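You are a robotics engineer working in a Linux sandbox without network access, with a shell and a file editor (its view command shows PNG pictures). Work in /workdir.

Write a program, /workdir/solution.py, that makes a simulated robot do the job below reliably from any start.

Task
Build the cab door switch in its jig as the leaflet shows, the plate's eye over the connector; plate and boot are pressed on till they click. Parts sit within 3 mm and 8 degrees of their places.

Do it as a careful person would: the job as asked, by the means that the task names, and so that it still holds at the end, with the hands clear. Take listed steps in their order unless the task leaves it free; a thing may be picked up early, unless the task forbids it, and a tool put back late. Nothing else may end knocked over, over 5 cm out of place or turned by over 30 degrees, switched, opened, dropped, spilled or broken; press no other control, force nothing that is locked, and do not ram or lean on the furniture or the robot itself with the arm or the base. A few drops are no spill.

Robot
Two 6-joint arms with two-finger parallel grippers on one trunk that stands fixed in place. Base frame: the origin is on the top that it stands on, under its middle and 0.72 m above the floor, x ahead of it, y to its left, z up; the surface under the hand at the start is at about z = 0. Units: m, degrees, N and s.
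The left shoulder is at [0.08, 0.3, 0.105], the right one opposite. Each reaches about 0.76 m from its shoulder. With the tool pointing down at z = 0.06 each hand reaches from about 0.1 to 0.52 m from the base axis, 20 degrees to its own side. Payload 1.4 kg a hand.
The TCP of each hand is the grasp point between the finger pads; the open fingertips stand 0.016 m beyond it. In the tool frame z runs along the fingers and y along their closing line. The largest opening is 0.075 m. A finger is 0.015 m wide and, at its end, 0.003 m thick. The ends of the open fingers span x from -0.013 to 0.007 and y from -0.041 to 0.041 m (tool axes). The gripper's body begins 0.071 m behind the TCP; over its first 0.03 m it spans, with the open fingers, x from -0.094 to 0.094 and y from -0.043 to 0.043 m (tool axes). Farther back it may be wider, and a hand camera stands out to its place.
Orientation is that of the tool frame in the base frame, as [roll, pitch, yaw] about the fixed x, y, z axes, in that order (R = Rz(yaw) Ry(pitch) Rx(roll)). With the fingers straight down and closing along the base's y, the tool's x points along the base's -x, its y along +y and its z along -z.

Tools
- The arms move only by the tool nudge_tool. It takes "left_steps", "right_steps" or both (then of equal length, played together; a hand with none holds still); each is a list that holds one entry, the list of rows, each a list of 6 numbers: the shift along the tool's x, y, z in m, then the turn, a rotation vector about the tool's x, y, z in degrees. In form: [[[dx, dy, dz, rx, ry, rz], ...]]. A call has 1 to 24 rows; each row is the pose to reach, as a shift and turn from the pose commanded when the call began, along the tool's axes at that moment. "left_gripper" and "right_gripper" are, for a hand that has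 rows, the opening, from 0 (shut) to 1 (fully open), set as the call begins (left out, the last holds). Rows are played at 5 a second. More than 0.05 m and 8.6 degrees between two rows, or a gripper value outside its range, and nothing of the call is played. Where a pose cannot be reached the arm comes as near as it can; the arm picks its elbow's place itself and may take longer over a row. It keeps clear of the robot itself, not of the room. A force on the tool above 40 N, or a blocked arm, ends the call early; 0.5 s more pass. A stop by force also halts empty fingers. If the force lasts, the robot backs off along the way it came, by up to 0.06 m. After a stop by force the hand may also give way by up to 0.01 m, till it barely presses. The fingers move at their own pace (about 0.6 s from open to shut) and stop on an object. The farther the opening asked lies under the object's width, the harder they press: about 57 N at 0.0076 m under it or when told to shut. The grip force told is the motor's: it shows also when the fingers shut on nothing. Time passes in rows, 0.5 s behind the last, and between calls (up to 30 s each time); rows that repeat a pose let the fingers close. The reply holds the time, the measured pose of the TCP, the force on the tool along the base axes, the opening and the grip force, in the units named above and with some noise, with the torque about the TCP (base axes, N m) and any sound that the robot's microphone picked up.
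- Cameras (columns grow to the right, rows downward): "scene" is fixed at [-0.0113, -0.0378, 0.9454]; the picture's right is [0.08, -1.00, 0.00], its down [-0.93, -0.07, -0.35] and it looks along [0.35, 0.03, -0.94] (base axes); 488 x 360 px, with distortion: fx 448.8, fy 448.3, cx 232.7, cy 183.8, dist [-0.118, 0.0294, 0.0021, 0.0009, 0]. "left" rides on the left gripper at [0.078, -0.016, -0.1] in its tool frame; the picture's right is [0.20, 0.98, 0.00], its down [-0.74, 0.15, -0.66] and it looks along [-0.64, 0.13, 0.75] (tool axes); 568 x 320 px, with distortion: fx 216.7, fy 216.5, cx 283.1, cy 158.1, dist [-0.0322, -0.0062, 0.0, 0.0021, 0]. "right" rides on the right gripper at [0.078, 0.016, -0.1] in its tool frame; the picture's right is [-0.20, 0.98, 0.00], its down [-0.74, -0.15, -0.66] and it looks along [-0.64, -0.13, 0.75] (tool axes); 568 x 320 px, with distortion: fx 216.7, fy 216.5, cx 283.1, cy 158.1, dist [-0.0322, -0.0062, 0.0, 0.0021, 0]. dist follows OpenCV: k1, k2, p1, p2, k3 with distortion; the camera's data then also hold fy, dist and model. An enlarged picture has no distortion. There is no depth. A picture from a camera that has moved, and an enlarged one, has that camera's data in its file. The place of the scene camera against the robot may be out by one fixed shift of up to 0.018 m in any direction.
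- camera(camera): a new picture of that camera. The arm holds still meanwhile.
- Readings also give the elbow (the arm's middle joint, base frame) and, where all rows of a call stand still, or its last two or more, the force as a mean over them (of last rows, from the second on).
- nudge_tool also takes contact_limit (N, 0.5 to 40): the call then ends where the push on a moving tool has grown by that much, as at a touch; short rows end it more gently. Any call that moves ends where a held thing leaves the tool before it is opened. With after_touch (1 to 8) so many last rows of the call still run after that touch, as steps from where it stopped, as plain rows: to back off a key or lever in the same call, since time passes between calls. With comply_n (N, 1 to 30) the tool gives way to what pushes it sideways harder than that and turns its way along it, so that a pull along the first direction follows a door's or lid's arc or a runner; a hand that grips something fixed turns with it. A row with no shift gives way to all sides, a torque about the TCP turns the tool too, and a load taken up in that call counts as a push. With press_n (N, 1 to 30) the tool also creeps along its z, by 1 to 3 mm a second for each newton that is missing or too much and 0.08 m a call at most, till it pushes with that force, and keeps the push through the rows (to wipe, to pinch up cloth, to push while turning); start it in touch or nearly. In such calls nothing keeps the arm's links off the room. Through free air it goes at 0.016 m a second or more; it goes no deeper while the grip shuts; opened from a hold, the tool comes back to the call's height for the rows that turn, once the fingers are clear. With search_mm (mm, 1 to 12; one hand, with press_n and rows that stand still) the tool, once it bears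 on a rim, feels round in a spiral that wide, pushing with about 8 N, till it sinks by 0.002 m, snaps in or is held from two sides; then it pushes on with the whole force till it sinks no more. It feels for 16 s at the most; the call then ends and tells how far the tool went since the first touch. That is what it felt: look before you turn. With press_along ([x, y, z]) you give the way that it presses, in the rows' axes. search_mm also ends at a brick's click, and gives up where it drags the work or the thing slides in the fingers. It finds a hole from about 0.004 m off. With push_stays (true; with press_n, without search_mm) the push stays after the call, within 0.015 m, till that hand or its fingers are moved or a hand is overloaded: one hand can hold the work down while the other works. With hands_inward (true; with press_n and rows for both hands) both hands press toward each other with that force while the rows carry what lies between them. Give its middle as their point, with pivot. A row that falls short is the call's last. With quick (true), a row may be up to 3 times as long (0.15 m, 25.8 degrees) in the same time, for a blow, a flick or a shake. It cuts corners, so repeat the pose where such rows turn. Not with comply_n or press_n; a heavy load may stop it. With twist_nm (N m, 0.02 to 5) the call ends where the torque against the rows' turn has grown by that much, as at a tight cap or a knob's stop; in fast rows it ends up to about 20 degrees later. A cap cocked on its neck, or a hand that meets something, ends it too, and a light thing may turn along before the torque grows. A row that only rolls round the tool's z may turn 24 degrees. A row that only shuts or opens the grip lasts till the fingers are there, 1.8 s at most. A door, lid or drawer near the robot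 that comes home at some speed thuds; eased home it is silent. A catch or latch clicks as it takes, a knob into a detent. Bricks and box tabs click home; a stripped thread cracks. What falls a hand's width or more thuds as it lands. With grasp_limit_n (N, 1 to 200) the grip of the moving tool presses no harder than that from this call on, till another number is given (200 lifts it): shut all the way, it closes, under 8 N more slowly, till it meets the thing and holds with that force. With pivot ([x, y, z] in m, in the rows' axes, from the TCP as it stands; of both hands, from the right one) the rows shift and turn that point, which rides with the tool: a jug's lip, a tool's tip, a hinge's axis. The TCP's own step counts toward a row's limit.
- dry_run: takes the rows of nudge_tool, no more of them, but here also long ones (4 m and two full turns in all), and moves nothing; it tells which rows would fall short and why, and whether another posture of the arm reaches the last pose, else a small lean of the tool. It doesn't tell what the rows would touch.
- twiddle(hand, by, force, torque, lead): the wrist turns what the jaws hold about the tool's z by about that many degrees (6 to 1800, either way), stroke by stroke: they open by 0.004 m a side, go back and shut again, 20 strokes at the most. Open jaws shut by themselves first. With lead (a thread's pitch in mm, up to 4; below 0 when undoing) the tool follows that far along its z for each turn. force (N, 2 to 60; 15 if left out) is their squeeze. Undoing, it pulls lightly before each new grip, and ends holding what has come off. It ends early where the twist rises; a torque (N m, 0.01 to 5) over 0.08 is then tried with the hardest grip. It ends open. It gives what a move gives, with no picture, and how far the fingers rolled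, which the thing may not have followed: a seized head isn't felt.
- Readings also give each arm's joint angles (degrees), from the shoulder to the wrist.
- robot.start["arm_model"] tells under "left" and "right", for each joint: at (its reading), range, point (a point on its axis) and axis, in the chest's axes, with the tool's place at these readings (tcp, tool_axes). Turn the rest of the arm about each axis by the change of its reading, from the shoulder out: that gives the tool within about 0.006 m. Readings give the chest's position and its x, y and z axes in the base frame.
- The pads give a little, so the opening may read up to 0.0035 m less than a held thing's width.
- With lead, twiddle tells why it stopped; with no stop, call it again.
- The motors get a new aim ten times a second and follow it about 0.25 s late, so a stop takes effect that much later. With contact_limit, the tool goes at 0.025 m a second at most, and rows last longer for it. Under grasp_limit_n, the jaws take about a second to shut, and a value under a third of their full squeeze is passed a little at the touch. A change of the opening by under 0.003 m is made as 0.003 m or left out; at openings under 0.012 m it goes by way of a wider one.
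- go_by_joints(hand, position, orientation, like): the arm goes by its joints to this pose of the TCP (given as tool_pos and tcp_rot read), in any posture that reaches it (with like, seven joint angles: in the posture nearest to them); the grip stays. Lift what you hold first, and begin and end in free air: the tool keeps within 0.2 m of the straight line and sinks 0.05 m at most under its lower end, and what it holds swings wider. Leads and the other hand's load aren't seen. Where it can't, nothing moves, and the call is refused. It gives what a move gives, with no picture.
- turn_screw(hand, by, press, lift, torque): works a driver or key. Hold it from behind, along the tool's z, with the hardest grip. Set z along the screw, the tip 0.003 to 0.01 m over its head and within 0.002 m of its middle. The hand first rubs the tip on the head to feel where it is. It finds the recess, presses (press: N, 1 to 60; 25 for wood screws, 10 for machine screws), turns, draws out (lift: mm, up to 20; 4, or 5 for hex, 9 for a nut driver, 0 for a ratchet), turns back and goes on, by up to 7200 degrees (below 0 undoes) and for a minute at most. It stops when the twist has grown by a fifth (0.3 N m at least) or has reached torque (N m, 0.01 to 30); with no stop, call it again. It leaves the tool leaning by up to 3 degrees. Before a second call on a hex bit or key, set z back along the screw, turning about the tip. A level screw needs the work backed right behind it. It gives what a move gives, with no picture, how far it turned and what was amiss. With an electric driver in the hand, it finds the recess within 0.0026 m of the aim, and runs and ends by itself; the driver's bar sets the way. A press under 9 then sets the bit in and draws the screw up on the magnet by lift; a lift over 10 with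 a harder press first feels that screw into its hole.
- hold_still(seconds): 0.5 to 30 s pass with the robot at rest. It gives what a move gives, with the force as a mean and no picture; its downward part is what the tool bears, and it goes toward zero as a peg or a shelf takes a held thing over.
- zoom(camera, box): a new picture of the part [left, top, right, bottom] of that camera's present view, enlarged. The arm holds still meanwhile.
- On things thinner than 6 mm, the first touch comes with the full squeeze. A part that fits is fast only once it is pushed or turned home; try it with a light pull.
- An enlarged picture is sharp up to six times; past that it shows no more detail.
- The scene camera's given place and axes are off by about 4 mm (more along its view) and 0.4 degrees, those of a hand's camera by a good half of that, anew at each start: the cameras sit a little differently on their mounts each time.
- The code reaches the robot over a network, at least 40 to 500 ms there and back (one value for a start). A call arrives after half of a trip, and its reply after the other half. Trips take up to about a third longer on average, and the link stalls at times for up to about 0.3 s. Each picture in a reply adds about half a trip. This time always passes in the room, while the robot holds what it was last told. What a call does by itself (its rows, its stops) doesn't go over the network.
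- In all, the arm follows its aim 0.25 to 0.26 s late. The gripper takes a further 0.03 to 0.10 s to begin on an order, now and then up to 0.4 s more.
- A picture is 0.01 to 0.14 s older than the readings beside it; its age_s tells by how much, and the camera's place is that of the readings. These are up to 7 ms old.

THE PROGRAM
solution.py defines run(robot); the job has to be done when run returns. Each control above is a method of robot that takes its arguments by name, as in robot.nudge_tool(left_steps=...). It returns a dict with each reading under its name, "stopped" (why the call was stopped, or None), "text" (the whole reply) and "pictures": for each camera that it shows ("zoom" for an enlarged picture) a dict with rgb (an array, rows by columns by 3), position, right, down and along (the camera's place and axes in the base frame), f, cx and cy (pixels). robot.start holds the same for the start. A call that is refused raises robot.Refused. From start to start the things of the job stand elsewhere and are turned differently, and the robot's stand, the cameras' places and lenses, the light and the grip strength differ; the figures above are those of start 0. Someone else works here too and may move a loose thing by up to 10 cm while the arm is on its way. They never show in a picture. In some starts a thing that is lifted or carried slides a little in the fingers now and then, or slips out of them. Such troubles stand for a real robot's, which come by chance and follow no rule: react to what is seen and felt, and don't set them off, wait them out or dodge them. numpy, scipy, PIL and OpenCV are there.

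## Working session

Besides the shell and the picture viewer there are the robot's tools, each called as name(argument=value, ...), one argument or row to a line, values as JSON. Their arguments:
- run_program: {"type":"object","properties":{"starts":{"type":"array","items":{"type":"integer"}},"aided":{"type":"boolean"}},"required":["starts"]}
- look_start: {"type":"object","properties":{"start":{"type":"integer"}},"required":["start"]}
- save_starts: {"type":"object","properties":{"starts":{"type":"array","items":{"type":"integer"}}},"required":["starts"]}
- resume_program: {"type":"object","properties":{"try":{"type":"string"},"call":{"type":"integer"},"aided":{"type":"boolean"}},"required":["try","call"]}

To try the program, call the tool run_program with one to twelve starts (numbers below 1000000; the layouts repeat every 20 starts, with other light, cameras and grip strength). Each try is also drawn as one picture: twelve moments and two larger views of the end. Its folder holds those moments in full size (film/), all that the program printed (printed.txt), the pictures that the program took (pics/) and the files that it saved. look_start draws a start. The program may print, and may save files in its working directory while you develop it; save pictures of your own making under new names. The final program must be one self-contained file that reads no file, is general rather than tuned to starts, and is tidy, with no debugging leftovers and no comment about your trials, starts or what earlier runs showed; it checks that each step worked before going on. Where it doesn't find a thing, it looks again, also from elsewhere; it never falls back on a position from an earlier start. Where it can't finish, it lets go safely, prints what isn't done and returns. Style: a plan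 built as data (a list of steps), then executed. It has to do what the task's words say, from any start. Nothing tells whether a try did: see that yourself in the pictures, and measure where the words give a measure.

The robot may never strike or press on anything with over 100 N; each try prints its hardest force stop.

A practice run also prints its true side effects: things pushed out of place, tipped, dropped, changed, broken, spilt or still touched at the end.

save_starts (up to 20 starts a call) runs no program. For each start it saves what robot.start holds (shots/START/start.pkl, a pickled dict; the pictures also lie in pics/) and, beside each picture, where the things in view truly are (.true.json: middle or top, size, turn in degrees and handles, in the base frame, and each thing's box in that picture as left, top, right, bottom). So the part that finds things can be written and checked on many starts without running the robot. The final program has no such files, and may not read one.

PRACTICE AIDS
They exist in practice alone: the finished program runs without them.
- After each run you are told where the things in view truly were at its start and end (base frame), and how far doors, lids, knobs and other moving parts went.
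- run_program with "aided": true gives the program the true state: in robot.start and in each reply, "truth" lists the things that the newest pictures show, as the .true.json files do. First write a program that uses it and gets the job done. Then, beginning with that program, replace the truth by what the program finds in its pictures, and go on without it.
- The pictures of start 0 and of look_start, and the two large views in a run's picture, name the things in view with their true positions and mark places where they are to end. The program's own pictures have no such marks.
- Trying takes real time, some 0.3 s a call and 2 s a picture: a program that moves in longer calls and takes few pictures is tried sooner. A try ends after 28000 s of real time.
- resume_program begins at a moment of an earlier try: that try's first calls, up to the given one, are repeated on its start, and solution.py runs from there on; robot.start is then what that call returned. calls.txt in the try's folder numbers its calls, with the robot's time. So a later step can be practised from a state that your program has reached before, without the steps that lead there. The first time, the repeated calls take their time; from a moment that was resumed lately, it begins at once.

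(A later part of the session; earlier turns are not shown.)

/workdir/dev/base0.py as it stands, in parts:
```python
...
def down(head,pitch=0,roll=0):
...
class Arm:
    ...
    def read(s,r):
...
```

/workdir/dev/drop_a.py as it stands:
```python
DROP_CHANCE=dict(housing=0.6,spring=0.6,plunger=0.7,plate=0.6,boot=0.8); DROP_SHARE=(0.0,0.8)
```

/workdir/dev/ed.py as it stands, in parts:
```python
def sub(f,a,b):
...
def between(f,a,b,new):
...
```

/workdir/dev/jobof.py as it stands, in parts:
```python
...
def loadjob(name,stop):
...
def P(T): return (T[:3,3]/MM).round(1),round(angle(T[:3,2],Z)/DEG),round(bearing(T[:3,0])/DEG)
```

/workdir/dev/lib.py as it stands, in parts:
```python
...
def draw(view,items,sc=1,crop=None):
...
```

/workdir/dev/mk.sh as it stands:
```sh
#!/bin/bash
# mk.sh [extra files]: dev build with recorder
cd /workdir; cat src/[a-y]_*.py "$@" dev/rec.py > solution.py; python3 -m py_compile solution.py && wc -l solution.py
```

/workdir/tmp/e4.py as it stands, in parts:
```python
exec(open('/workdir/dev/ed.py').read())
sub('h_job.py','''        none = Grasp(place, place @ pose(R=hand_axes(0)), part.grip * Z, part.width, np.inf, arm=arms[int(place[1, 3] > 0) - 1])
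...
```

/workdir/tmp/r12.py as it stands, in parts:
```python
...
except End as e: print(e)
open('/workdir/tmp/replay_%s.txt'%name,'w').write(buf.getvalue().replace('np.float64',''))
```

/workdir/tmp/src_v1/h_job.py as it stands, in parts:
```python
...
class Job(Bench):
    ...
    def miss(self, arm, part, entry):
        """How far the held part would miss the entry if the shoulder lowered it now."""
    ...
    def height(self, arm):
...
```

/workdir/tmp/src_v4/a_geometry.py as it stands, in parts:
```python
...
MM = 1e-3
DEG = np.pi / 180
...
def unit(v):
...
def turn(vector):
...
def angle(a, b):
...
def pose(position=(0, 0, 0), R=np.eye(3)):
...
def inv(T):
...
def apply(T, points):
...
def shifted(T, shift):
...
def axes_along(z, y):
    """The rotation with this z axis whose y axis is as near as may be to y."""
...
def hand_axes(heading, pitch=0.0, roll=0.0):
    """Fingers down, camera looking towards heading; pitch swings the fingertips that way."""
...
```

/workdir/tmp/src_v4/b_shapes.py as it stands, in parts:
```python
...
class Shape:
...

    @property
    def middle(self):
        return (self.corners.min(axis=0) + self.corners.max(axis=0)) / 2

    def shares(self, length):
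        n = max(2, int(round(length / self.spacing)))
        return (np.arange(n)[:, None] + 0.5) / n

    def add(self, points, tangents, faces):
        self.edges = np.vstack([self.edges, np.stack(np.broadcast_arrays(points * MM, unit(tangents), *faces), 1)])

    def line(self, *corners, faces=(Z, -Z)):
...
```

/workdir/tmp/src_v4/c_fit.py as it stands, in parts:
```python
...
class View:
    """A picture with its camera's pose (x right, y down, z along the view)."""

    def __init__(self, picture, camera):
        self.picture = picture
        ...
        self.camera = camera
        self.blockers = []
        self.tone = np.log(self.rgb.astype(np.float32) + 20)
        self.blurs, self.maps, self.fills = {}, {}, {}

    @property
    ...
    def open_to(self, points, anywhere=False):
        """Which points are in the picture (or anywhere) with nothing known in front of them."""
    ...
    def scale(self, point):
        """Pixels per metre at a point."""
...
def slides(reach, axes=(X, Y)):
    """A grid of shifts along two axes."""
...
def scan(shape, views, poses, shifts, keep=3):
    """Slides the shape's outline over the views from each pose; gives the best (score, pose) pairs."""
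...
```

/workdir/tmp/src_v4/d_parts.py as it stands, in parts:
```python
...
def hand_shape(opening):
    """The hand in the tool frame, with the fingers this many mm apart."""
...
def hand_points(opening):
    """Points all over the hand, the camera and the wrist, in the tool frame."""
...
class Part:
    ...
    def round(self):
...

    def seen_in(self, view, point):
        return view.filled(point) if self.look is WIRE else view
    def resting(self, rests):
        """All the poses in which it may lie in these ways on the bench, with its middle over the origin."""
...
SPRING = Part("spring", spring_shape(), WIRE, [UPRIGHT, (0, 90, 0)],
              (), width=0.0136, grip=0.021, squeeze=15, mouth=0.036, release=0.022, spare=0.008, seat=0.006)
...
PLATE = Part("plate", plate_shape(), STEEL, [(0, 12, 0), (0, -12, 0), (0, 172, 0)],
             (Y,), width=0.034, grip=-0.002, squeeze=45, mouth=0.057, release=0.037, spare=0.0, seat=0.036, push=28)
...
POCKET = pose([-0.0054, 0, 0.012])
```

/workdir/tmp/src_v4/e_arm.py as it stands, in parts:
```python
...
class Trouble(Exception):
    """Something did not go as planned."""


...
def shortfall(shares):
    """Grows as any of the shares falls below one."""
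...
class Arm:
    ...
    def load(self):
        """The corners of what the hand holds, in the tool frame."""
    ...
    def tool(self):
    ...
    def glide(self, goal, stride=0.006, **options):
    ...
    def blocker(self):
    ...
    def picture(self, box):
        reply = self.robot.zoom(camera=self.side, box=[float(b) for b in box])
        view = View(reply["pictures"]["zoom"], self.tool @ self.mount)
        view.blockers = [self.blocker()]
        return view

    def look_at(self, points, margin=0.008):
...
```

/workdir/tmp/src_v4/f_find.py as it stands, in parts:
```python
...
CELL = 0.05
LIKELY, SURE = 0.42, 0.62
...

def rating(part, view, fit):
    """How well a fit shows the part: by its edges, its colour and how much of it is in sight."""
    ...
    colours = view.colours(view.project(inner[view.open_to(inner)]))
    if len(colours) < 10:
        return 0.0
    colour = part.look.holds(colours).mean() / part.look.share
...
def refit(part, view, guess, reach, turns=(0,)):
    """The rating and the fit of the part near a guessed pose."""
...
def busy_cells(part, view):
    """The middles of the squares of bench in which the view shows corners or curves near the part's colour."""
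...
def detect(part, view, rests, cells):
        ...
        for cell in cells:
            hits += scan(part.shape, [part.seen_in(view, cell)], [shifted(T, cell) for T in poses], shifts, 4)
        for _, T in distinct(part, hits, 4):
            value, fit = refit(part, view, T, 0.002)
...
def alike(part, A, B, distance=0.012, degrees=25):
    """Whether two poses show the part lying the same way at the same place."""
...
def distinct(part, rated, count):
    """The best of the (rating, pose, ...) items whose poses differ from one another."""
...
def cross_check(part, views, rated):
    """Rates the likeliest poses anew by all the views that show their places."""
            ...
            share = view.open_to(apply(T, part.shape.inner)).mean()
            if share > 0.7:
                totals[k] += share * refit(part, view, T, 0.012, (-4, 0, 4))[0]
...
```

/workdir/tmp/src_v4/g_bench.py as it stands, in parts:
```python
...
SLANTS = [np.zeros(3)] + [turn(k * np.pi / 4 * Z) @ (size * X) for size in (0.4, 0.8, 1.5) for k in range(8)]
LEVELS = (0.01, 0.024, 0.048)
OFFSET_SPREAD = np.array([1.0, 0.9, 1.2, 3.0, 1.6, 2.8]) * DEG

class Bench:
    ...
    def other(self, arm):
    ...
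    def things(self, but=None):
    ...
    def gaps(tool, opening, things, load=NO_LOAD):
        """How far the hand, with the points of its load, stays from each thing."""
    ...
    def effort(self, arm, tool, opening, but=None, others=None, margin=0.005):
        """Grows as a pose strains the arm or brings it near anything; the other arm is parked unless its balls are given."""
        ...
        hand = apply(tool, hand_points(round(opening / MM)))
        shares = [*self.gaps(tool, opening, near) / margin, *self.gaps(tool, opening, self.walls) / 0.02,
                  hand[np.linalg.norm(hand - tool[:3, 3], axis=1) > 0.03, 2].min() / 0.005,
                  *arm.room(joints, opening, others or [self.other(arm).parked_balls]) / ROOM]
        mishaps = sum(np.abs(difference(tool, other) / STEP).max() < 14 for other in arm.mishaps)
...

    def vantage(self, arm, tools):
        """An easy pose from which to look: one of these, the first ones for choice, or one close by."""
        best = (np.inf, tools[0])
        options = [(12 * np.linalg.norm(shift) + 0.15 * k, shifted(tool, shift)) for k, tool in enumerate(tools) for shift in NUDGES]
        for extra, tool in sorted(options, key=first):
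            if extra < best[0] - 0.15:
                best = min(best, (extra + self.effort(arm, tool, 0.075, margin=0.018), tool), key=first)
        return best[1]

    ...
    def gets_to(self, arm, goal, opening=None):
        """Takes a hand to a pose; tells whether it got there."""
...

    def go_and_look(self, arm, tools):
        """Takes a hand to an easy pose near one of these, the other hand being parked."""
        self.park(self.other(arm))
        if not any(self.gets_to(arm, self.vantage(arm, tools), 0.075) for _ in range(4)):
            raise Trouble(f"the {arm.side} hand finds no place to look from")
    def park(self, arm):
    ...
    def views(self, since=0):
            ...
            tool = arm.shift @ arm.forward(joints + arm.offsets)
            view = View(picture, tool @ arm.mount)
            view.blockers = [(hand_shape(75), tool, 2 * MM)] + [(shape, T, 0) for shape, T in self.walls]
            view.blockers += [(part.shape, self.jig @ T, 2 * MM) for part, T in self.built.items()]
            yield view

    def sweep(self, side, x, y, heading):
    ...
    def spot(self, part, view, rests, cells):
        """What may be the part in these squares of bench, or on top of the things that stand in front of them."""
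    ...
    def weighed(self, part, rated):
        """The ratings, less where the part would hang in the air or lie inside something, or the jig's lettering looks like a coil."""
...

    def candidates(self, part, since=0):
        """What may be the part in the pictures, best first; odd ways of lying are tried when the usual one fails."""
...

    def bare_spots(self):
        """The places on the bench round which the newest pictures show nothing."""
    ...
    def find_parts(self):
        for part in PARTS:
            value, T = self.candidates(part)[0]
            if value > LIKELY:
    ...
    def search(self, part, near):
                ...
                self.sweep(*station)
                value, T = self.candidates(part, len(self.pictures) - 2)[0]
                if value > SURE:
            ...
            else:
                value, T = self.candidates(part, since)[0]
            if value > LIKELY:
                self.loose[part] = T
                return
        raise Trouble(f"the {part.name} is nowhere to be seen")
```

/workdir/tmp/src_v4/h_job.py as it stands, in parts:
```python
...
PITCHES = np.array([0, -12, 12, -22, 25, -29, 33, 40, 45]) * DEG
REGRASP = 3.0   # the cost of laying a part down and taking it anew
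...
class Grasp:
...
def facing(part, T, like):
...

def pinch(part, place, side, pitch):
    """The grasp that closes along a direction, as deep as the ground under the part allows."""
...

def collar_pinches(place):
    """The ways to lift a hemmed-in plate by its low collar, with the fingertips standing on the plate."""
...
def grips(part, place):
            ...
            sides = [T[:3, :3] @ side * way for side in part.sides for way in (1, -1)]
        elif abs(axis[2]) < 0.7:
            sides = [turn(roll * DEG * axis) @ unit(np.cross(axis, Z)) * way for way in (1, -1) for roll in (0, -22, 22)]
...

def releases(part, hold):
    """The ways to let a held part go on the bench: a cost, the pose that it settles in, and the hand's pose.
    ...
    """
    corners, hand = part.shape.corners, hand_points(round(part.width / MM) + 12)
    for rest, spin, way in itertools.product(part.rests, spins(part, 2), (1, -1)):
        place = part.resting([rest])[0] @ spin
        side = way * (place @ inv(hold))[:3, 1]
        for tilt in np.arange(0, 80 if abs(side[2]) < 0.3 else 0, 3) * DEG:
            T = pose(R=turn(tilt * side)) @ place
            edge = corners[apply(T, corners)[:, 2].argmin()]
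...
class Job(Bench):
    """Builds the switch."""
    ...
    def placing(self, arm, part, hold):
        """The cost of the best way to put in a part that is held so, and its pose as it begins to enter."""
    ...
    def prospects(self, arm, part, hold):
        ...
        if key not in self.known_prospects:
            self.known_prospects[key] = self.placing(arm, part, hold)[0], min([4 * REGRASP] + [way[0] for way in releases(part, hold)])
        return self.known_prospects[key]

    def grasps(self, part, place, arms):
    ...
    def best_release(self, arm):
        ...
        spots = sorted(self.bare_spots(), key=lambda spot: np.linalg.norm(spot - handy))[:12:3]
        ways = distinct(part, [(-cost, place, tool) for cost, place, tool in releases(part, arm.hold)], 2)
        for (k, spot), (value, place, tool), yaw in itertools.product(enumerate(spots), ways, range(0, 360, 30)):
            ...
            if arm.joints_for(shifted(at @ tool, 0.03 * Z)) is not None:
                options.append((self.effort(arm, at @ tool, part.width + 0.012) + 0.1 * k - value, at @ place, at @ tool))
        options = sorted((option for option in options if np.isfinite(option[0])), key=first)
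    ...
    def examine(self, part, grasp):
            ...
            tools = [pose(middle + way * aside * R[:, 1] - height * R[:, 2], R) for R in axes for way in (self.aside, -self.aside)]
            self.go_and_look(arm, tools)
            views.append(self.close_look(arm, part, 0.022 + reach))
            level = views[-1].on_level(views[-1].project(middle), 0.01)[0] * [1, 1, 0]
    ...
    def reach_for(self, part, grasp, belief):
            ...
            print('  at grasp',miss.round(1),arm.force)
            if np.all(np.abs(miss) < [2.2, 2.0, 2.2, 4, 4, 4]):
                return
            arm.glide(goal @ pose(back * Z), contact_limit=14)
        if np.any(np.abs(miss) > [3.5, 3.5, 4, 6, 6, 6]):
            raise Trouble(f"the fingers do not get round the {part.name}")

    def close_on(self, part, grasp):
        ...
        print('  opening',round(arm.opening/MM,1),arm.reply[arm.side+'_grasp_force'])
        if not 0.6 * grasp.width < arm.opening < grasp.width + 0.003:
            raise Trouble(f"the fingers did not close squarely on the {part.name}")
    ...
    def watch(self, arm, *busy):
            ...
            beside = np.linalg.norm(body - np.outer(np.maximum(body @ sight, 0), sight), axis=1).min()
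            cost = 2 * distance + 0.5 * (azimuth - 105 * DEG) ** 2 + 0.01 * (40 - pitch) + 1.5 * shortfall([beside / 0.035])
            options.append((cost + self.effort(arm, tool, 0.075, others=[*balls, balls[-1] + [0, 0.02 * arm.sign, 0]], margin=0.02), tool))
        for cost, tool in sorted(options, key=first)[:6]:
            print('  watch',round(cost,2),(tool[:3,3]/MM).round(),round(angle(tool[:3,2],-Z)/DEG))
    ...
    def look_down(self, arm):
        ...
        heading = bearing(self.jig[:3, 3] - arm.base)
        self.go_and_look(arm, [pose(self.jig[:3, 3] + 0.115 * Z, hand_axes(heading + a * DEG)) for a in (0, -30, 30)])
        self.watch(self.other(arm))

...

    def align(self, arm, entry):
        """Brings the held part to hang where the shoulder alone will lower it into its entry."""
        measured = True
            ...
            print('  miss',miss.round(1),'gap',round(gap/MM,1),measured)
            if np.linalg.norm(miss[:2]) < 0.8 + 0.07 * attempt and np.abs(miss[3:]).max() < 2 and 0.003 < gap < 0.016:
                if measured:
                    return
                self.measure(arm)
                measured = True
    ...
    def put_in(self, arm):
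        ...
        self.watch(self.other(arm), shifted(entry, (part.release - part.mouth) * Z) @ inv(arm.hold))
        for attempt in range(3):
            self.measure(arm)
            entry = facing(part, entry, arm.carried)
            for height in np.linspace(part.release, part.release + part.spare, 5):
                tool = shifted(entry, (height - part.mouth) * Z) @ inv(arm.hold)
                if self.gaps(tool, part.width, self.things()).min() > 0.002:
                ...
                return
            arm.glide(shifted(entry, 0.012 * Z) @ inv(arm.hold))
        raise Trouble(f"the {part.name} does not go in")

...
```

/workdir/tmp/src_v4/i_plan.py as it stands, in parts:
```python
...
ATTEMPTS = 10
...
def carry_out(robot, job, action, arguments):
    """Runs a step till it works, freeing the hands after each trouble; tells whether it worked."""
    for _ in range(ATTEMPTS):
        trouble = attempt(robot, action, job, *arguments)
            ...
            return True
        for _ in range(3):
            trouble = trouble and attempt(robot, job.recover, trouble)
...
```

```bash
cd /workdir; cat dev/ed.py; python3 - <<'E'
exec(open('dev/ed.py').read())
C,D,E_,F,G,H,I=['src/'+n+'.py' for n in 'c_fit d_parts e_arm f_find g_bench h_job i_plan'.split()]
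sub(C,'''        self.blockers = []
        self.tone = np.log(self.rgb.astype(np.float32) + 20)
        self.blurs, self.maps, self.fills = {}, {}, {}
''','''        self.blockers = list(blockers)
        self.blurs, self.maps, self.fills = {}, {}, {}

    @cached_property
    def tone(self):
        return np.log(self.rgb.astype(np.float32) + 20)
''')
sub(C,'''    """A picture with its camera's pose (x right, y down, z along the view)."""

    def __init__(self, picture, camera):''','''    """A picture with its camera's pose (x right, y down, z along the view); blockers are (shape, pose, margin)."""

    def __init__(self, picture, camera, blockers=()):''')
sub(D,'''    def seen_in(self, view, point):''','''    @property
    def leanings(self):
        """Rotation vectors (degrees) to the ways it may lean on something."""
        if self.round:
            return [tilt * Y for tilt in range(15, 181, 15)]
        return [turn(a * Z) @ (tilt * Y) for tilt in range(15, 106, 15)
                for a in np.linspace(0, 2 * np.pi, round(24 * np.sin(tilt * DEG)), endpoint=False)]

    def seen_in(self, view, point):''')
sub(E_,'''        view = View(reply["pictures"]["zoom"], self.tool @ self.mount)
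        view.blockers = [self.blocker()]
        return view
''','''        return View(reply["pictures"]["zoom"], self.tool @ self.mount, [self.blocker()])

    def unseen(self, tool, points, blockers):
        """The share of the points that the camera would not show with the open hand at a pose."""
        view = View(self.lens, tool @ self.mount, [(hand_shape(75), tool, 5 * MM), *blockers])
        return (~view.open_to(points)).sum() / max(len(points), 1)
''')
sub(E_,'''    """Something did not go as planned."""
''','''    """Something did not go as planned. It uses up so many of a step's attempts."""
    attempts = 1


class Lost(Trouble):
    """A search of the whole bench has not found a part."""
    attempts = 4
''')
sub(G,'''        shares = [*self.gaps(tool, opening, near) / margin, *self.gaps(tool, opening, self.walls) / 0.02,
                  hand[np.linalg.norm(hand - tool[:3, 3], axis=1) > 0.03, 2].min() / 0.005,
''','''        levers = np.linalg.norm(hand - tool[:3, 3], axis=1)
        shares = [*self.gaps(tool, opening, near) / margin, *self.gaps(tool, opening, self.walls) / 0.02,
                  (hand[:, 2] / (0.002 + 0.08 * levers))[levers > 0.03].min(),
''')
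sub(G,'''    def vantage(self, arm, tools):
        """An easy pose from which to look: one of these, the first ones for choice, or one close by."""
        best = (np.inf, tools[0])
''','''    def vantage(self, arm, tools, points, but):
        """An easy pose from which the points show: one of these, the first ones for choice, or one close by."""
        best, blockers = (np.inf, tools[0]), [(shape, T, -MM) for shape, T in self.things(but)]
''')
sub(G,'''                best = min(best, (extra + self.effort(arm, tool, 0.075, margin=0.018), tool), key=first)
''','''                cost = extra + self.effort(arm, tool, 0.075, margin=0.018) + 3 * arm.unseen(tool, points, blockers)
                best = min(best, (cost, tool), key=first)
''')
sub(G,'''    def go_and_look(self, arm, tools):
        """Takes a hand to an easy pose near one of these, the other hand being parked."""
        self.park(self.other(arm))
        if not any(self.gets_to(arm, self.vantage(arm, tools), 0.075) for _ in range(4)):''','''    def go_and_look(self, arm, tools, points=NO_POINTS, part=None):
        """Takes a hand to an easy pose near one of these, to see the points of a part; the other hand is parked."""
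        self.park(self.other(arm))
        if not any(self.gets_to(arm, self.vantage(arm, tools, points, part), 0.075) for _ in range(4)):''')
sub(G,'''            view = View(picture, tool @ arm.mount)
            view.blockers = [(hand_shape(75), tool, 2 * MM)] + [(shape, T, 0) for shape, T in self.walls]
            view.blockers += [(part.shape, self.jig @ T, 2 * MM) for part, T in self.built.items()]
            yield view
''','''            yield View(picture, tool @ arm.mount, [(hand_shape(75), tool, 2 * MM)] + [(shape, T, 0) for shape, T in self.walls]
                       + [(part.shape, self.jig @ T, 2 * MM) for part, T in self.built.items()])
''')
between(G,'    def candidates(self','    def bare_spots','''    def verdict(self, part, found, since):
        """The rating and the pose of the likeliest find by all the pictures; less for a place that has let us down."""
        rated = [(value - 0.2 * sum(other is part and alike(part, T, place, 0.02, 180) for other, place in self.let_downs), T)
                 for value, T in self.weighed(part, cross_check(part, self.views(since), found))]
        print('  candidates',part.name,[(round(float(v),2),(T[:3,3]/MM).round().tolist(),round(angle(T[:3,2],Z)/DEG)) for v,T in distinct(part,rated,2)])
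        return max(rated + [(0.0, None)], key=first)

    def find_lying(self, part, since=0):
        """The likeliest find of the part anywhere in the pictures; other ways of lying are tried when the usual one fails."""
        found = []
        for rests in ([part.rests] if part is SPRING else [part.rests[:1], part.rests[1:]]):
            found += [hit for view in self.views(since) for hit in self.spot(part, view, rests, busy_cells(part, view))]
            best = self.verdict(part, found, since)
            if best[0] > SURE:
                break
        return best

    def find_leaning(self, part, since, near):
        """The likeliest find of the part leaning at any angle on something near a place."""
        views = [(view, np.reshape(busy_cells(part, view), (-1, 3))) for view in self.views(since)]
        found, best = [], (0.0, None)
        for cell in near * [1, 1, 0] + NEIGHBOURS:
            space = cell + slides(0.03)[::53] + 0.02 * Z
            sights = [(view.open_to(space).mean() ** 2 * view.scale(cell), view) for view, busy in views
                      if np.any(np.linalg.norm(busy - cell, axis=1) < CELL) and view.open_to(space).mean() > 0.5]
            if sights and best[0] < SURE:
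                found += self.spot(part, max(sights, key=first)[1], part.leanings, [cell])
                best = self.verdict(part, found, since)
        return best

''')
sub(G,'value, T = self.candidates(part)[0]','value, T = self.find_lying(part)')
sub(G,'value, T = self.candidates(part, len(self.pictures) - 2)[0]','value, T = self.find_lying(part, len(self.pictures) - 2)')
sub(G,'''                value, T = self.candidates(part, since)[0]
''','''                value, T = self.find_lying(part, since)
                if value < SURE:
                    value, T = max((value, T), self.find_leaning(part, since, near), key=first)
''')
sub(G,'raise Trouble(f"the {part.name} is nowhere to be seen")','raise Lost(f"the {part.name} is nowhere to be seen")')
sub(G,'''LEVELS = (0.01, 0.024, 0.048)
''','''NEIGHBOURS = CELL * np.array(sorted(itertools.product(range(-2, 3), range(-2, 3), [0]), key=np.linalg.norm)[:13])
LEVELS = (0.01, 0.024, 0.048)
''')
import re
for f in (E_,G,H):
    s=open(f).read().replace('NO_LOAD','NO_POINTS'); open(f,'w').write(s)
between(I,'    for _ in range(ATTEMPTS):','        for _ in range(3):','''    used = 0
    while used < ATTEMPTS:
        trouble = attempt(robot, action, job, *arguments)
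        if trouble is None:
            return True
        used += getattr(trouble, "attempts", 1)
''')
E
sed -n 28,45p src/i_plan.py
```

```text
def sub(f,a,b):
    f='/workdir/src/'+f if '/' not in f else f
    s=open(f).read(); assert s.count(a)==1,(f,a[:60],s.count(a)); open(f,'w').write(s.replace(a,b))
def between(f,a,b,new):
    f='/workdir/src/'+f
    s=open(f).read(); assert s.count(a)==1,(f,a,s.count(a)); i=s.index(a); j=s.index(b,i) if b else len(s); open(f,'w').write(s[:i]+new+s[j:])
    return None


def carry_out(robot, job, action, arguments):
    """Runs a step till it works, freeing the hands after each trouble; tells whether it worked."""
    for _ in range(ATTEMPTS):
        trouble = attempt(robot, action, job, *arguments)
        if trouble is None:
            return True
        for _ in range(3):
            trouble = trouble and attempt(robot, job.recover, trouble)
        attempt(robot, job.unload)
    return False


def run(robot):
    np.set_printoptions(suppress=True,linewidth=200)
    job = Job(robot)Traceback (most recent call last):
  File "<stdin>", line 77, in <module>
  File "<string>", line 6, in between
FileNotFoundError: [Errno 2] No such file or directory: '/workdir/src/src/g_bench.py'
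```

```bash
cd /workdir; python3 - <<'E'
exec(open('dev/ed.py').read())
C,D,E_,F,G,H,I=[n+'.py' for n in 'c_fit d_parts e_arm f_find g_bench h_job i_plan'.split()]
between(G,'    def candidates(self','    def bare_spots','''    def verdict(self, part, found, since):
        """The rating and the pose of the likeliest find by all the pictures; less where a close look has not shown it."""
        rated = [(value - 0.2 * sum(other is part and alike(part, T, place, 0.02, 180) for other, place in self.let_downs), T)
                 for value, T in self.weighed(part, cross_check(part, self.views(since), found))]
        print('  candidates',part.name,[(round(float(v),2),(T[:3,3]/MM).round().tolist(),round(angle(T[:3,2],Z)/DEG)) for v,T in distinct(part,rated,2)])
        return max(rated + [(0.0, None)], key=first)

    def find_lying(self, part, since=0):
        """The likeliest find of the part anywhere in the pictures; other ways of lying are tried when the usual one fails."""
        found = []
        for rests in ([part.rests] if part is SPRING else [part.rests[:1], part.rests[1:]]):
            found += [hit for view in self.views(since) for hit in self.spot(part, view, rests, busy_cells(part, view))]
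            best = self.verdict(part, found, since)
            if best[0] > SURE:
                break
        return best

    def find_leaning(self, part, since, near):
        """The likeliest find of the part leaning at any angle on something near a place."""
        views = [(view, np.reshape(busy_cells(part, view), (-1, 3))) for view in self.views(since)]
        found, best = [], (0.0, None)
        for cell in near * [1, 1, 0] + NEIGHBOURS:
            space = cell + slides(0.03)[::53] + 0.02 * Z
            sights = [(view.open_to(space).mean() ** 2 * view.scale(cell), view) for view, busy in views
                      if np.any(np.linalg.norm(busy - cell, axis=1) < CELL) and view.open_to(space).mean() > 0.5]
            if sights and best[0] < SURE:
                found += self.spot(part, max(sights, key=first)[1], part.leanings, [cell])
                best = self.verdict(part, found, since)
        return best

''')
sub(G,'value, T = self.candidates(part)[0]','value, T = self.find_lying(part)')
sub(G,'value, T = self.candidates(part, len(self.pictures) - 2)[0]','value, T = self.find_lying(part, len(self.pictures) - 2)')
sub(G,'''                value, T = self.candidates(part, since)[0]
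''','''                value, T = self.find_lying(part, since)
                if value < SURE:
                    value, T = max((value, T), self.find_leaning(part, since, near), key=first)
''')
sub(G,'raise Trouble(f"the {part.name} is nowhere to be seen")','raise Lost(f"the {part.name} is nowhere to be seen")')
sub(G,'''LEVELS = (0.01, 0.024, 0.048)
''','''NEIGHBOURS = CELL * np.array(sorted(itertools.product(range(-2, 3), range(-2, 3), [0]), key=np.linalg.norm)[:13])
LEVELS = (0.01, 0.024, 0.048)
''')
for f in (E_,G,H):
    f='src/'+f; s=open(f).read().replace('NO_LOAD','NO_POINTS'); open(f,'w').write(s)
between(I,'    for _ in range(ATTEMPTS):','        for _ in range(3):','''    used = 0
    while used < ATTEMPTS:
        trouble = attempt(robot, action, job, *arguments)
        if trouble is None:
            return True
        used += getattr(trouble, "attempts", 1)
''')

# grasps
between(H,'def pinch(part','def collar_pinches','''def pinch(part, place, side, pitch, point, width):
    """The grasp of a point of the part that closes along a direction, as deep as the ground under the part allows."""
    down = unit(side * side[2] - Z)
    R = axes_along(down, side) @ turn(-pitch * Y)
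    tool = pose(apply(place, point) - 0.011 * R[:, 2], R)
    spare = apply(tool, hand_points(round(width / MM)))[:16, 2].min() - apply(place, part.shape.corners)[:, 2].min() - 0.001
    cost = (pitch / (40 * DEG)) ** 2 + (5 * side[2] ** 2 if part.round else 0)
    return Grasp(place, shifted(tool, max(-spare, 0) / down[2] * down), point, width, cost)


def face_pinches(place):
    """The ways to lift a plate that stands on an edge, by its faces."""
    for point, way, pitch in itertools.product(((24, 8, 1), (24, -8, 1), (47, 0, 1)), (1, -1), PITCHES):
        grasp = pinch(PLATE, place, way * place[:3, 2], pitch, np.array(point) * MM, 0.002)
        yield replace(grasp, cost=grasp.cost + REGRASP + 1 + 2 * place[2, 2] ** 2, firm=False)


''')
between(H,'        elif abs(axis[2]) < 0.7:','def releases','''        elif abs(axis[2]) < 0.98:
            sides = [turn(roll * DEG * axis) @ unit(np.cross(axis, Z)) for roll in np.arange(0, 360, 22.5)]
        else:
            axis = np.sign(axis[2]) * Z
            sides = [hand_axes(heading * DEG)[:, 1] for heading in range(0, 360, 15) if axis[2] > 0 or part is not SPRING]
        for side in sides:
            if abs(side[2]) < (0.5 if part.round else 0.72):
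                squared = pose(T[:3, 3], axes_along(axis, side)) if part.round else T
                yield pinch(part, squared, side, pitch, part.grip * Z, part.width)
    if part is PLATE and place[2, 2] > 0.8:
        yield from collar_pinches(place)
    if part is PLATE and abs(place[2, 2]) <= 0.8:
        yield from face_pinches(place)


''')
sub(H,'def releases(part, hold):','def releases(part, hold, width):')
sub(H,'hand_points(round(part.width / MM) + 12)\n    for rest','hand_points(round(width / MM) + 12)\n    for rest')
sub(H,'''        side = way * (place @ inv(hold))[:3, 1]
        for tilt in np.arange(0, 80 if abs(side[2]) < 0.3 else 0, 3) * DEG:
''','''        _, closing, along = (place @ inv(hold))[:3, :3].T
        side = way * (closing if abs(closing[2]) < 0.3 else unit(np.cross(along, Z)))
        for tilt in np.arange(0, 80, 3) * DEG:
''')
sub(H,'''            self.known_prospects[key] = self.placing(arm, part, hold)[0], min([4 * REGRASP] + [way[0] for way in releases(part, hold)])
''','''            anew = min([4 * REGRASP] + [way[0] for way in releases(part, hold, part.width)])
            self.known_prospects[key] = self.placing(arm, part, hold)[0], anew
''')
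sub(H,'in releases(part, arm.hold)], 2)','in releases(part, arm.hold, arm.span)], 2)')
sub(H,'self.effort(arm, at @ tool, part.width + 0.012)','self.effort(arm, at @ tool, arm.span + 0.012)')
sub(H,'''            self.go_and_look(arm, tools)
''','''            self.go_and_look(arm, tools, apply(self.loose[part], part.shape.corners), part)
''')
sub(H,'''            if np.all(np.abs(miss) < [2.2, 2.0, 2.2, 4, 4, 4]):
                return
            arm.glide(goal @ pose(back * Z), contact_limit=14)
        if np.any(np.abs(miss) > [3.5, 3.5, 4, 6, 6, 6]):
''','''            if np.linalg.norm(arm.force) > 7:
                arm.glide(arm.tool @ pose(-0.001 * Z))
                break
            if np.all(np.abs(miss) < [2.2, 2.0, 2.2, 4, 4, 4]):
                break
            arm.glide(goal @ pose(back * Z), contact_limit=14)
        if np.any(np.abs(miss) > [3.5, 3.5, 6.5 if part.round else 4.5, 6, 6, 6]):
''')
sub(H,'if not 0.6 * grasp.width < arm.opening < grasp.width + 0.003:','if not min(0.6 * grasp.width, grasp.width - 0.0035) < arm.opening < grasp.width + 0.003:')
sub(H,'''        self.go_and_look(arm, [pose(self.jig[:3, 3] + 0.115 * Z, hand_axes(heading + a * DEG)) for a in (0, -30, 30)])
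''','''        tools = [pose(self.jig[:3, 3] + 0.115 * Z, hand_axes(heading + a * DEG)) for a in (0, -30, 30)]
        self.go_and_look(arm, tools, apply(self.jig @ POCKET, slides(0.01)[::30] + 0.07 * Z))
''')
sub(H,'''            cost = 2 * distance + 0.5 * (azimuth - 105 * DEG) ** 2 + 0.01 * (40 - pitch) + 1.5 * shortfall([beside / 0.035])
''','''            cost = 2 * distance + 0.5 * (azimuth - 105 * DEG) ** 2 + 0.01 * (40 - pitch) + 1.5 * shortfall([beside / 0.035])
            cost += 2 * arm.unseen(tool, apply(other.tool, other.load), [other.blocker()]) ** 2
''')
# alignment
sub(H,'''    def align(self, arm, entry):
''','''    def release_height(self, arm, entry):
        """The height at which the held part can be let go with the hand clear of everything."""
        part = arm.part
        for rise in np.linspace(part.release, part.release + part.spare, 5) - part.mouth:
            tool = shifted(facing(part, entry, arm.carried), rise * Z) @ inv(arm.hold)
            effort = self.effort(arm, tool, part.width)
            if self.gaps(tool, part.width, self.things()).min() > 0.002 and effort < REGRASP:
                break
        if effort > 2 * REGRASP:
            raise Trouble(f"the {part.name} has moved too far in the fingers")
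        return entry[2, 3] + rise

    def align(self, arm, entry):
''')
sub(H,'''            if np.linalg.norm(miss[:2]) < 0.8 + 0.07 * attempt and np.abs(miss[3:]).max() < 2 and 0.003 < gap < 0.016:
                if measured:
                    return
''','''            height, leeway = self.release_height(arm, entry), 1 + 0.12 * attempt
            if np.linalg.norm(miss[:2]) < 0.8 * leeway and np.abs(miss[3:]).max() < 2 * leeway and 0.003 < gap < 0.016:
                if measured:
                    return height
''')
sub(H,'''        """Brings the held part to hang where the shoulder alone will lower it into its entry."""''','''        """Brings the held part to hang where the shoulder alone will lower it into its entry; gives the release height."""''')
between(H,'''            entry = facing(part, entry, arm.carried)
            for height in''','                return\n            arm.glide(shifted(entry, 0.012','''            entry = facing(part, entry, arm.carried)
            if self.lower(arm, entry, self.align(arm, entry)):
''')
sub(H,'''        for attempt in range(3):
            self.measure(arm)''','''        for _ in range(3):
            self.measure(arm)''')
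E
export OMP_NUM_THREADS=1 OPENBLAS_NUM_THREADS=1; cat > tmp/t4.py <<'E'
exec(open('/workdir/dev/jobof.py').read())
import time
name,stop=sys.argv[1],int(sys.argv[2])
job=loadjob(name,stop); part=PLATE
t=time.time(); v,T=job.find_leaning(part,len(job.pictures)-12,job.trail); print(time.time()-t,v,P(T))
job.loose[part]=T
for k,g in zip(range(3),job.grasps(part,T,job.arms)):
    print(round(g.cost,2),g.arm.side,g.firm,g.width,P(g.tool),(job.gaps(g.tool,g.opening,job.things(part))/MM).round(),job.prospects(g.arm,part,inv(g.tool)@T),[(round(c,1),P(p)[1],P(t)[1]) for c,p,t in releases(part,inv(g.tool)@T,g.width)])
for rest in ((90,0,0),(60,0,0),(-75,10,0),(0,-70,0),(40,40,0)):
    T=shifted(part.resting([rest])[7],[0.25,-0.2,0]); job.loose[part]=T
    g=job.choose(part,T,job.arms)
    print(rest,round(g.cost,2),g.arm.side,g.firm,g.width,P(g.tool),[(round(c,1),P(p)[1],P(t)[1]) for c,p,t in releases(part,inv(g.tool)@T,g.width)])
E
(timeout 580 python3 tmp/t4.py 030_start212 358 2>&1 | tail -14 > tmp/o1.txt & timeout 580 python3 tmp/t4.py 030_start216 236 2>&1 | tail -14 > tmp/o2.txt; wait); cat tmp/o1.txt tmp/o2.txt | sed 's/array//g; s/np.float64//g' | cut -c1-260
```

```text
  candidates plate [(0.62, [232.0, -47.0, 59.0], 62), (0.57, [193.0, 37.0, 53.0], 102)]
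  candidates plate [(0.62, [232.0, -47.0, 59.0], 62), (0.55, [194.0, 35.0, 61.0], 102)]
  candidates plate [(0.62, [232.0, -47.0, 59.0], 62), (0.55, [194.0, 35.0, 61.0], 102)]
  candidates plate [(0.62, [232.0, -47.0, 59.0], 62), (0.55, [194.0, 35.0, 61.0], 102)]
  candidates plate [(0.68, [192.0, 45.0, 49.0], 102), (0.62, [232.0, -47.0, 59.0], 62)]
231.26811122894287 0.6826493295408371 (([191.6,  45.1,  48.6]), 102, -107)
4.21 left True 0.034 (([188.9,  51. ,  58.3]), 147, -173) [ 9. 34. 11. 16.  6. 83.] (inf, (4.087468240618715)) [((4.1), 12, 124), ((9.7), 172, 136)]
4.28 left True 0.034 (([188.9,  51. ,  58.3]), 147, 7) [10. 37. 11. 16. 13. 83.] (inf, (4.032943850984541)) [((4.0), 12, 130), ((9.8), 172, 127)]
4.49 left True 0.034 (([186.7,  50.6,  58.1]), 146, -166) [10. 34. 11. 17. 10. 82.] (inf, (4.270240639517434)) [((4.3), 12, 121), ((9.5), 172, 139)]
(90, 0, 0) 4.04 right False 0.002 (([ 255.2, -196.6,   36. ]), 180, -126) [((4.1), 12, 123), ((4.1), 12, 117), ((10.1), 172, 123)]
(60, 0, 0) 4.53 right False 0.002 (([ 253.7, -195.5,   22.6]), 150, -126) [((4.0), 12, 138), ((4.1), 12, 117), ((9.9), 172, 153)]
(-75, 10, 0) 4.16 right False 0.002 (([ 252.3, -195.6,   20. ]), 166, -135) [((3.9), 12, 143), ((4.2), 12, 115)]
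(0, -70, 0) 0.22 right True 0.034 (([ 253.2, -207. ,   26.1]), 168, 115) [((3.7), 12, 134), ((3.4), 12, 134), ((3.4), 12, 134)]
(40, 40, 0) 3.25 right True 0.034 (([ 252.8, -217.3,   41.8]), 142, -126) [((3.1), 12, 157), ((3.1), 12, 157), ((3.5), 12, 133), ((3.5), 12, 133)]
  candidates plate [(0.69, [355.0, 114.0, 26.0], 37), (0.46, [357.0, 96.0, 51.0], 98)]
27.97083067893982 0.6913606357116343 (([354.8, 113.8,  26.3]), 37, -129)
8.11 left True 0.034 (([358.3, 113.2,  34.9]), 159, 63) [25. -2. 29. 44. 36. 45.] ((0.04776011803754657), (3.077270445122215)) [((3.1), 12, 161), ((3.1), 12, 161), ((3.4), 12, 137), ((3.4), 12, 137)]
8.23 right True 0.034 (([355.9, 109.2,  34. ]), 148, -126) [31. -2. 10. 19. 16. 52.] ((0.05923505215521373), (3.006267451491563)) [((3.0), 12, 174), ((3.0), 12, 174), ((3.1), 12, 162), ((3.1), 12, 162)]
8.78 left True 0.034 (([359.3, 115.3,  34.7]), 156, 68) [32. -2. 46. 60. 52. 54.] ((0.04633222988770813), (3.201964126962887)) [((3.2), 12, 149), ((3.2), 12, 149)]
(90, 0, 0) 4.04 right False 0.002 (([ 255.2, -196.6,   20. ]), 180, -126) [((4.0), 12, 138), ((4.1), 12, 117), ((9.9), 172, 153)]
(60, 0, 0) 4.53 right False 0.002 (([ 253.7, -195.5,   22.6]), 150, -126) [((4.0), 12, 138), ((4.1), 12, 117), ((9.9), 172, 153)]
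(-75, 10, 0) 4.16 right False 0.002 (([ 252.3, -195.6,   20. ]), 166, -135) [((3.9), 12, 143), ((4.2), 12, 115)]
(0, -70, 0) 0.26 right True 0.034 (([ 253.2, -207. ,   26.1]), 168, 115) [((3.7), 12, 134), ((3.4), 12, 134), ((3.4), 12, 134)]
(40, 40, 0) 3.26 right True 0.034 (([ 252.8, -217.3,   41.8]), 142, -126) [((3.1), 12, 157), ((3.1), 12, 157), ((3.5), 12, 133), ((3.5), 12, 133)]
```

```bash
cd /workdir; export OMP_NUM_THREADS=1 OPENBLAS_NUM_THREADS=1; cat > tmp/t5.py <<'E'
exec(open('/workdir/dev/jobof.py').read())
name,stop=sys.argv[1],int(sys.argv[2])
job=loadjob(name,stop); part=PLATE; since=len(job.pictures)-12
ALL=[]
_spot=Job.spot
def spot(self,*a): r=_spot(self,*a); ALL.extend(r); return r
Job.spot=spot
v,T=job.find_leaning(part,since,job.trail)
pickle.dump(ALL,open('/workdir/tmp/found212.pkl','wb'))
E
timeout 580 python3 tmp/t5.py 030_start212 358 2>&1 | tail -8 | cut -c1-150
cat > tmp/t6.py <<'E'
exec(open('/workdir/dev/jobof.py').read())
job=loadjob('030_start212',358); part=PLATE; since=len(job.pictures)-12
found=pickle.load(open('/workdir/tmp/found212.pkl','rb')); views=list(job.views(since)); ims=[];names=[]
for x,T in distinct(part,found,9):
    out=[]
    for k,v in enumerate(views):
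        share=v.open_to(apply(T,part.shape.inner)).mean()
        if share>0.7:
            r,fit=refit(part,v,T,0.012,(-4,0,4)); out.append((k,round(r,2),round(fit.score,2),fit.seen,round(fit.marks,2),round(angle(T[:3,2],v.eye-T[:3,3])/DEG)))
            if len(ims)<9: ims.append(draw(v,[(part.shape,fit.pose)])); names.append(f'{x:.2f} {r:.2f}')
    print(round(x,2),P(T),out)
cv2.imwrite('/workdir/tmp/a.png',tile(ims,3,names))
E
timeout 580 python3 tmp/t6.py 2>&1 | tail -14 | sed 's/array//g; s/np.float64//g' | cut -c1-260
```

```text
  candidates plate [(0.57, [193.0, 37.0, 53.0], 102), (0.41, [185.0, 8.0, 18.0], 102)]
  candidates plate [(0.62, [232.0, -47.0, 59.0], 62), (0.57, [193.0, 37.0, 53.0], 102)]
  candidates plate [(0.62, [232.0, -47.0, 59.0], 62), (0.55, [194.0, 35.0, 61.0], 102)]
  candidates plate [(0.62, [232.0, -47.0, 59.0], 62), (0.55, [194.0, 35.0, 61.0], 102)]
  candidates plate [(0.62, [232.0, -47.0, 59.0], 62), (0.55, [194.0, 35.0, 61.0], 102)]
  candidates plate [(0.68, [192.0, 45.0, 49.0], 102), (0.62, [232.0, -47.0, 59.0], 62)]
0.75 (([191.6,  45.1,  48.6]), 102, -107) [(0, (0.79), 0.79, 214, (0.89), 90)]
0.72 (([188. ,  19.1,  31.5]), 102, 82) [(0, (0.33), 0.46, 219, (0.47), 90)]
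0.68 (([232. , -47.3,  59.3]), 62, 134) [(7, (0.71), 0.71, 363, (0.82), 89)]
0.68 (([194.1,  34.6,  60.7]), 102, 121) [(0, (0.65), 0.68, 258, (0.86), 90)]
0.65 (([185.2,   8.4,  18.2]), 102, 89) [(0, (0.5), 0.5, 250, (0.88), 90)]
0.61 (([196.8,  35.2,  64.3]), 79, 89) [(0, (0.02), 0.68, 241, (0.5), 90)]
0.61 (([185.8,  41.2,  20.7]), 102, -93) [(0, (0.06), 0.52, 326, (0.35), 90)]
0.58 (([192.6, -38.7,  38.2]), 77, 101) [(7, (0.18), 0.57, 260, (0.73), 90)]
0.57 (([190.1, -27.4,  27. ]), 77, -45) [(7, (0.58), 0.61, 261, (0.75), 90)]
```

View /workdir/tmp/a.png

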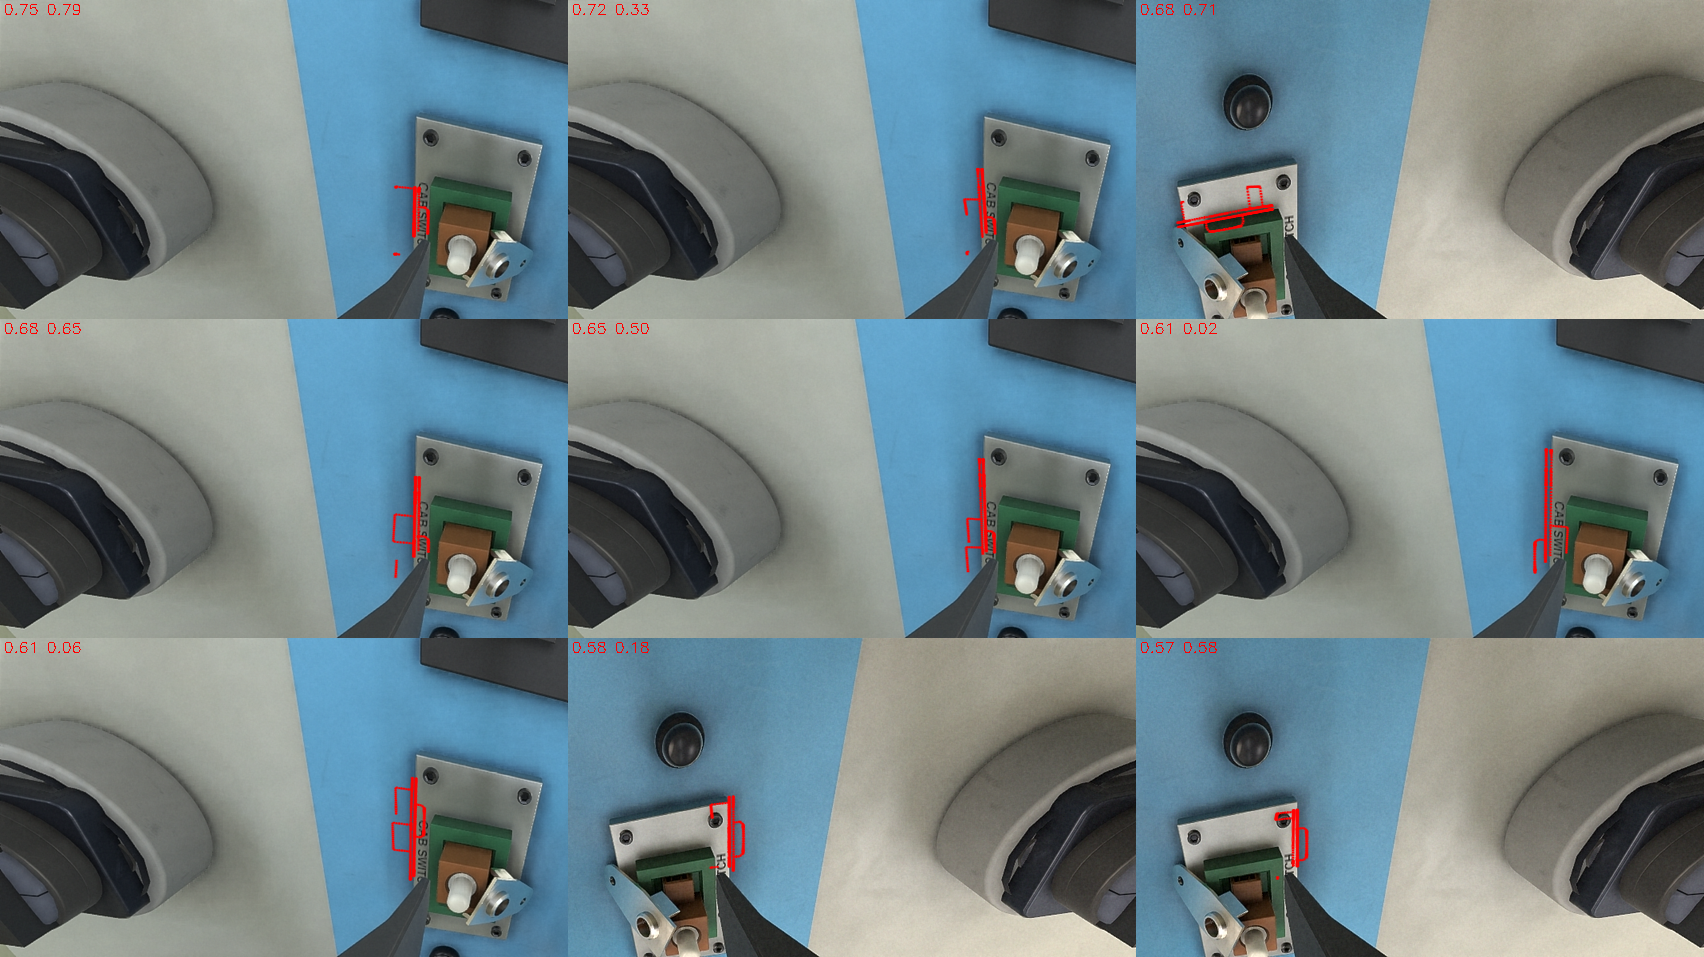

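```bash
cd /workdir; python3 - <<'E'
exec(open('dev/ed.py').read())
C,D,E_,F,G,H,I=[n+'.py' for n in 'c_fit d_parts e_arm f_find g_bench h_job i_plan'.split()]
sub(F,'''def rating(part, view, fit):''','''def edge_on(part, view, T):
    """Whether the part at this pose would show as a mere line."""
    return part is PLATE and abs(unit(view.eye - T[:3, 3]) @ T[:3, 2]) < 0.2


def rating(part, view, fit):''')
sub(F,'''    if len(colours) < 10:
        return 0.0''','''    if len(colours) < 10 or edge_on(part, view, fit.pose):
        return 0.0''')
sub(F,'''            hits += scan(part.shape, [part.seen_in(view, cell)], [shifted(T, cell) for T in poses], shifts, 4)
''','''            tried = [shifted(T, cell) for T in poses if not edge_on(part, view, shifted(T, cell))]
            hits += scan(part.shape, [part.seen_in(view, cell)], tried, shifts, 4)
''')
sub(F,'''            if share > 0.7:''','''            if share > 0.7 and not edge_on(part, view, T):''')
sub(G,'''            if sights and best[0] < SURE:
                found += self.spot(part, max(sights, key=first)[1], part.leanings, [cell])
                best = self.verdict(part, found, since)
''','''            for _, view in sorted(sights, key=first)[::-1][:2]:
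                if best[0] < SURE:
                    found += self.spot(part, view, part.leanings, [cell])
                    best = self.verdict(part, found, since)
''')
sub(G,'''NEIGHBOURS = CELL * np.array(sorted(itertools.product(range(-2, 3), range(-2, 3), [0]), key=np.linalg.norm)[:13])''','''NEIGHBOURS = sorted(np.array(list(itertools.product((-CELL, 0, CELL), (-CELL, 0, CELL), [0]))), key=np.linalg.norm)''')
sub(G,'for cell in near * [1, 1, 0] + NEIGHBOURS:','for cell in np.add(near * [1, 1, 0], NEIGHBOURS):')
E
export OMP_NUM_THREADS=1 OPENBLAS_NUM_THREADS=1; timeout 580 python3 tmp/t4.py 030_start212 358 2>&1 | head -14 | sed 's/array//g; s/np.float64//g' | cut -c1-220
```

```text
  candidates plate [(0.36, [194.0, 61.0, 30.0], 92), (0.33, [196.0, 67.0, 43.0], 64)]
  candidates plate [(0.36, [194.0, 61.0, 30.0], 92), (0.33, [196.0, 67.0, 43.0], 64)]
  candidates plate [(0.38, [193.0, -32.0, 21.0], 96), (0.36, [194.0, 61.0, 30.0], 92)]
  candidates plate [(0.38, [193.0, -32.0, 21.0], 96), (0.36, [194.0, 61.0, 30.0], 92)]
  candidates plate [(0.38, [193.0, -32.0, 21.0], 96), (0.36, [194.0, 61.0, 30.0], 92)]
  candidates plate [(0.38, [193.0, -32.0, 21.0], 96), (0.36, [194.0, 61.0, 30.0], 92)]
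  candidates plate [(0.69, [239.0, 11.0, 42.0], 55), (0.38, [193.0, -32.0, 21.0], 96)]
226.7904667854309 0.6853560274533501 (([238.6,  10.6,  42.2]), 55, -39)
0.15 left True 0.034 (([237.9,  13.2,  51.7]), 167, 158) [ 5. 62.  7. 15. 17. 52.] ((0.031289933730633185), (3.350723040835449)) [((3.4), 12, 139), ((3.4), 12, 139), ((10.4), 172, 124)]
0.26 left True 0.034 (([240. ,  12.3,  51.5]), 162, 155) [ 4. 62.  6. 18. 17. 51.] ((0.03383022023862498), (3.1770643693970038)) [((3.2), 12, 151), ((3.2), 12, 151)]
0.47 left True 0.034 (([241.7,  11.5,  50.9]), 155, 153) [ 4. 63.  6. 18. 17. 52.] ((0.033182043523964005), (3.07724676904864)) [((3.1), 12, 161), ((3.1), 12, 161), ((3.4), 12, 137), ((3.4), 12, 137)]
(90, 0, 0) 4.04 right False 0.002 (([ 255.2, -196.6,   36. ]), 180, -126) [((4.1), 12, 123), ((4.1), 12, 117), ((10.1), 172, 123)]
(60, 0, 0) 4.53 right False 0.002 (([ 253.7, -195.5,   22.6]), 150, -126) [((4.0), 12, 138), ((4.1), 12, 117), ((9.9), 172, 153)]
(-75, 10, 0) 4.16 right False 0.002 (([ 252.3, -195.6,   20. ]), 166, -135) [((3.9), 12, 143), ((4.2), 12, 115)]
```

```bash
cd /workdir; bash dev/mk.sh dev/drop_a.py dev/inject.py; python3 dev/names.py 2>&1 | tail -5; cat dev/brief.sh
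```

```text
2205 solution.py
undefined RESUME in __init__
unused globals []
unused methods {'__getattr__'}
unknown attrs set()
#!/bin/bash
bash /workdir/dev/show.sh $1 ${2:-130} | grep -v '  fit\|examine\|lowered\|dipped\|candidates\|  opening\|watch\|touch'
```

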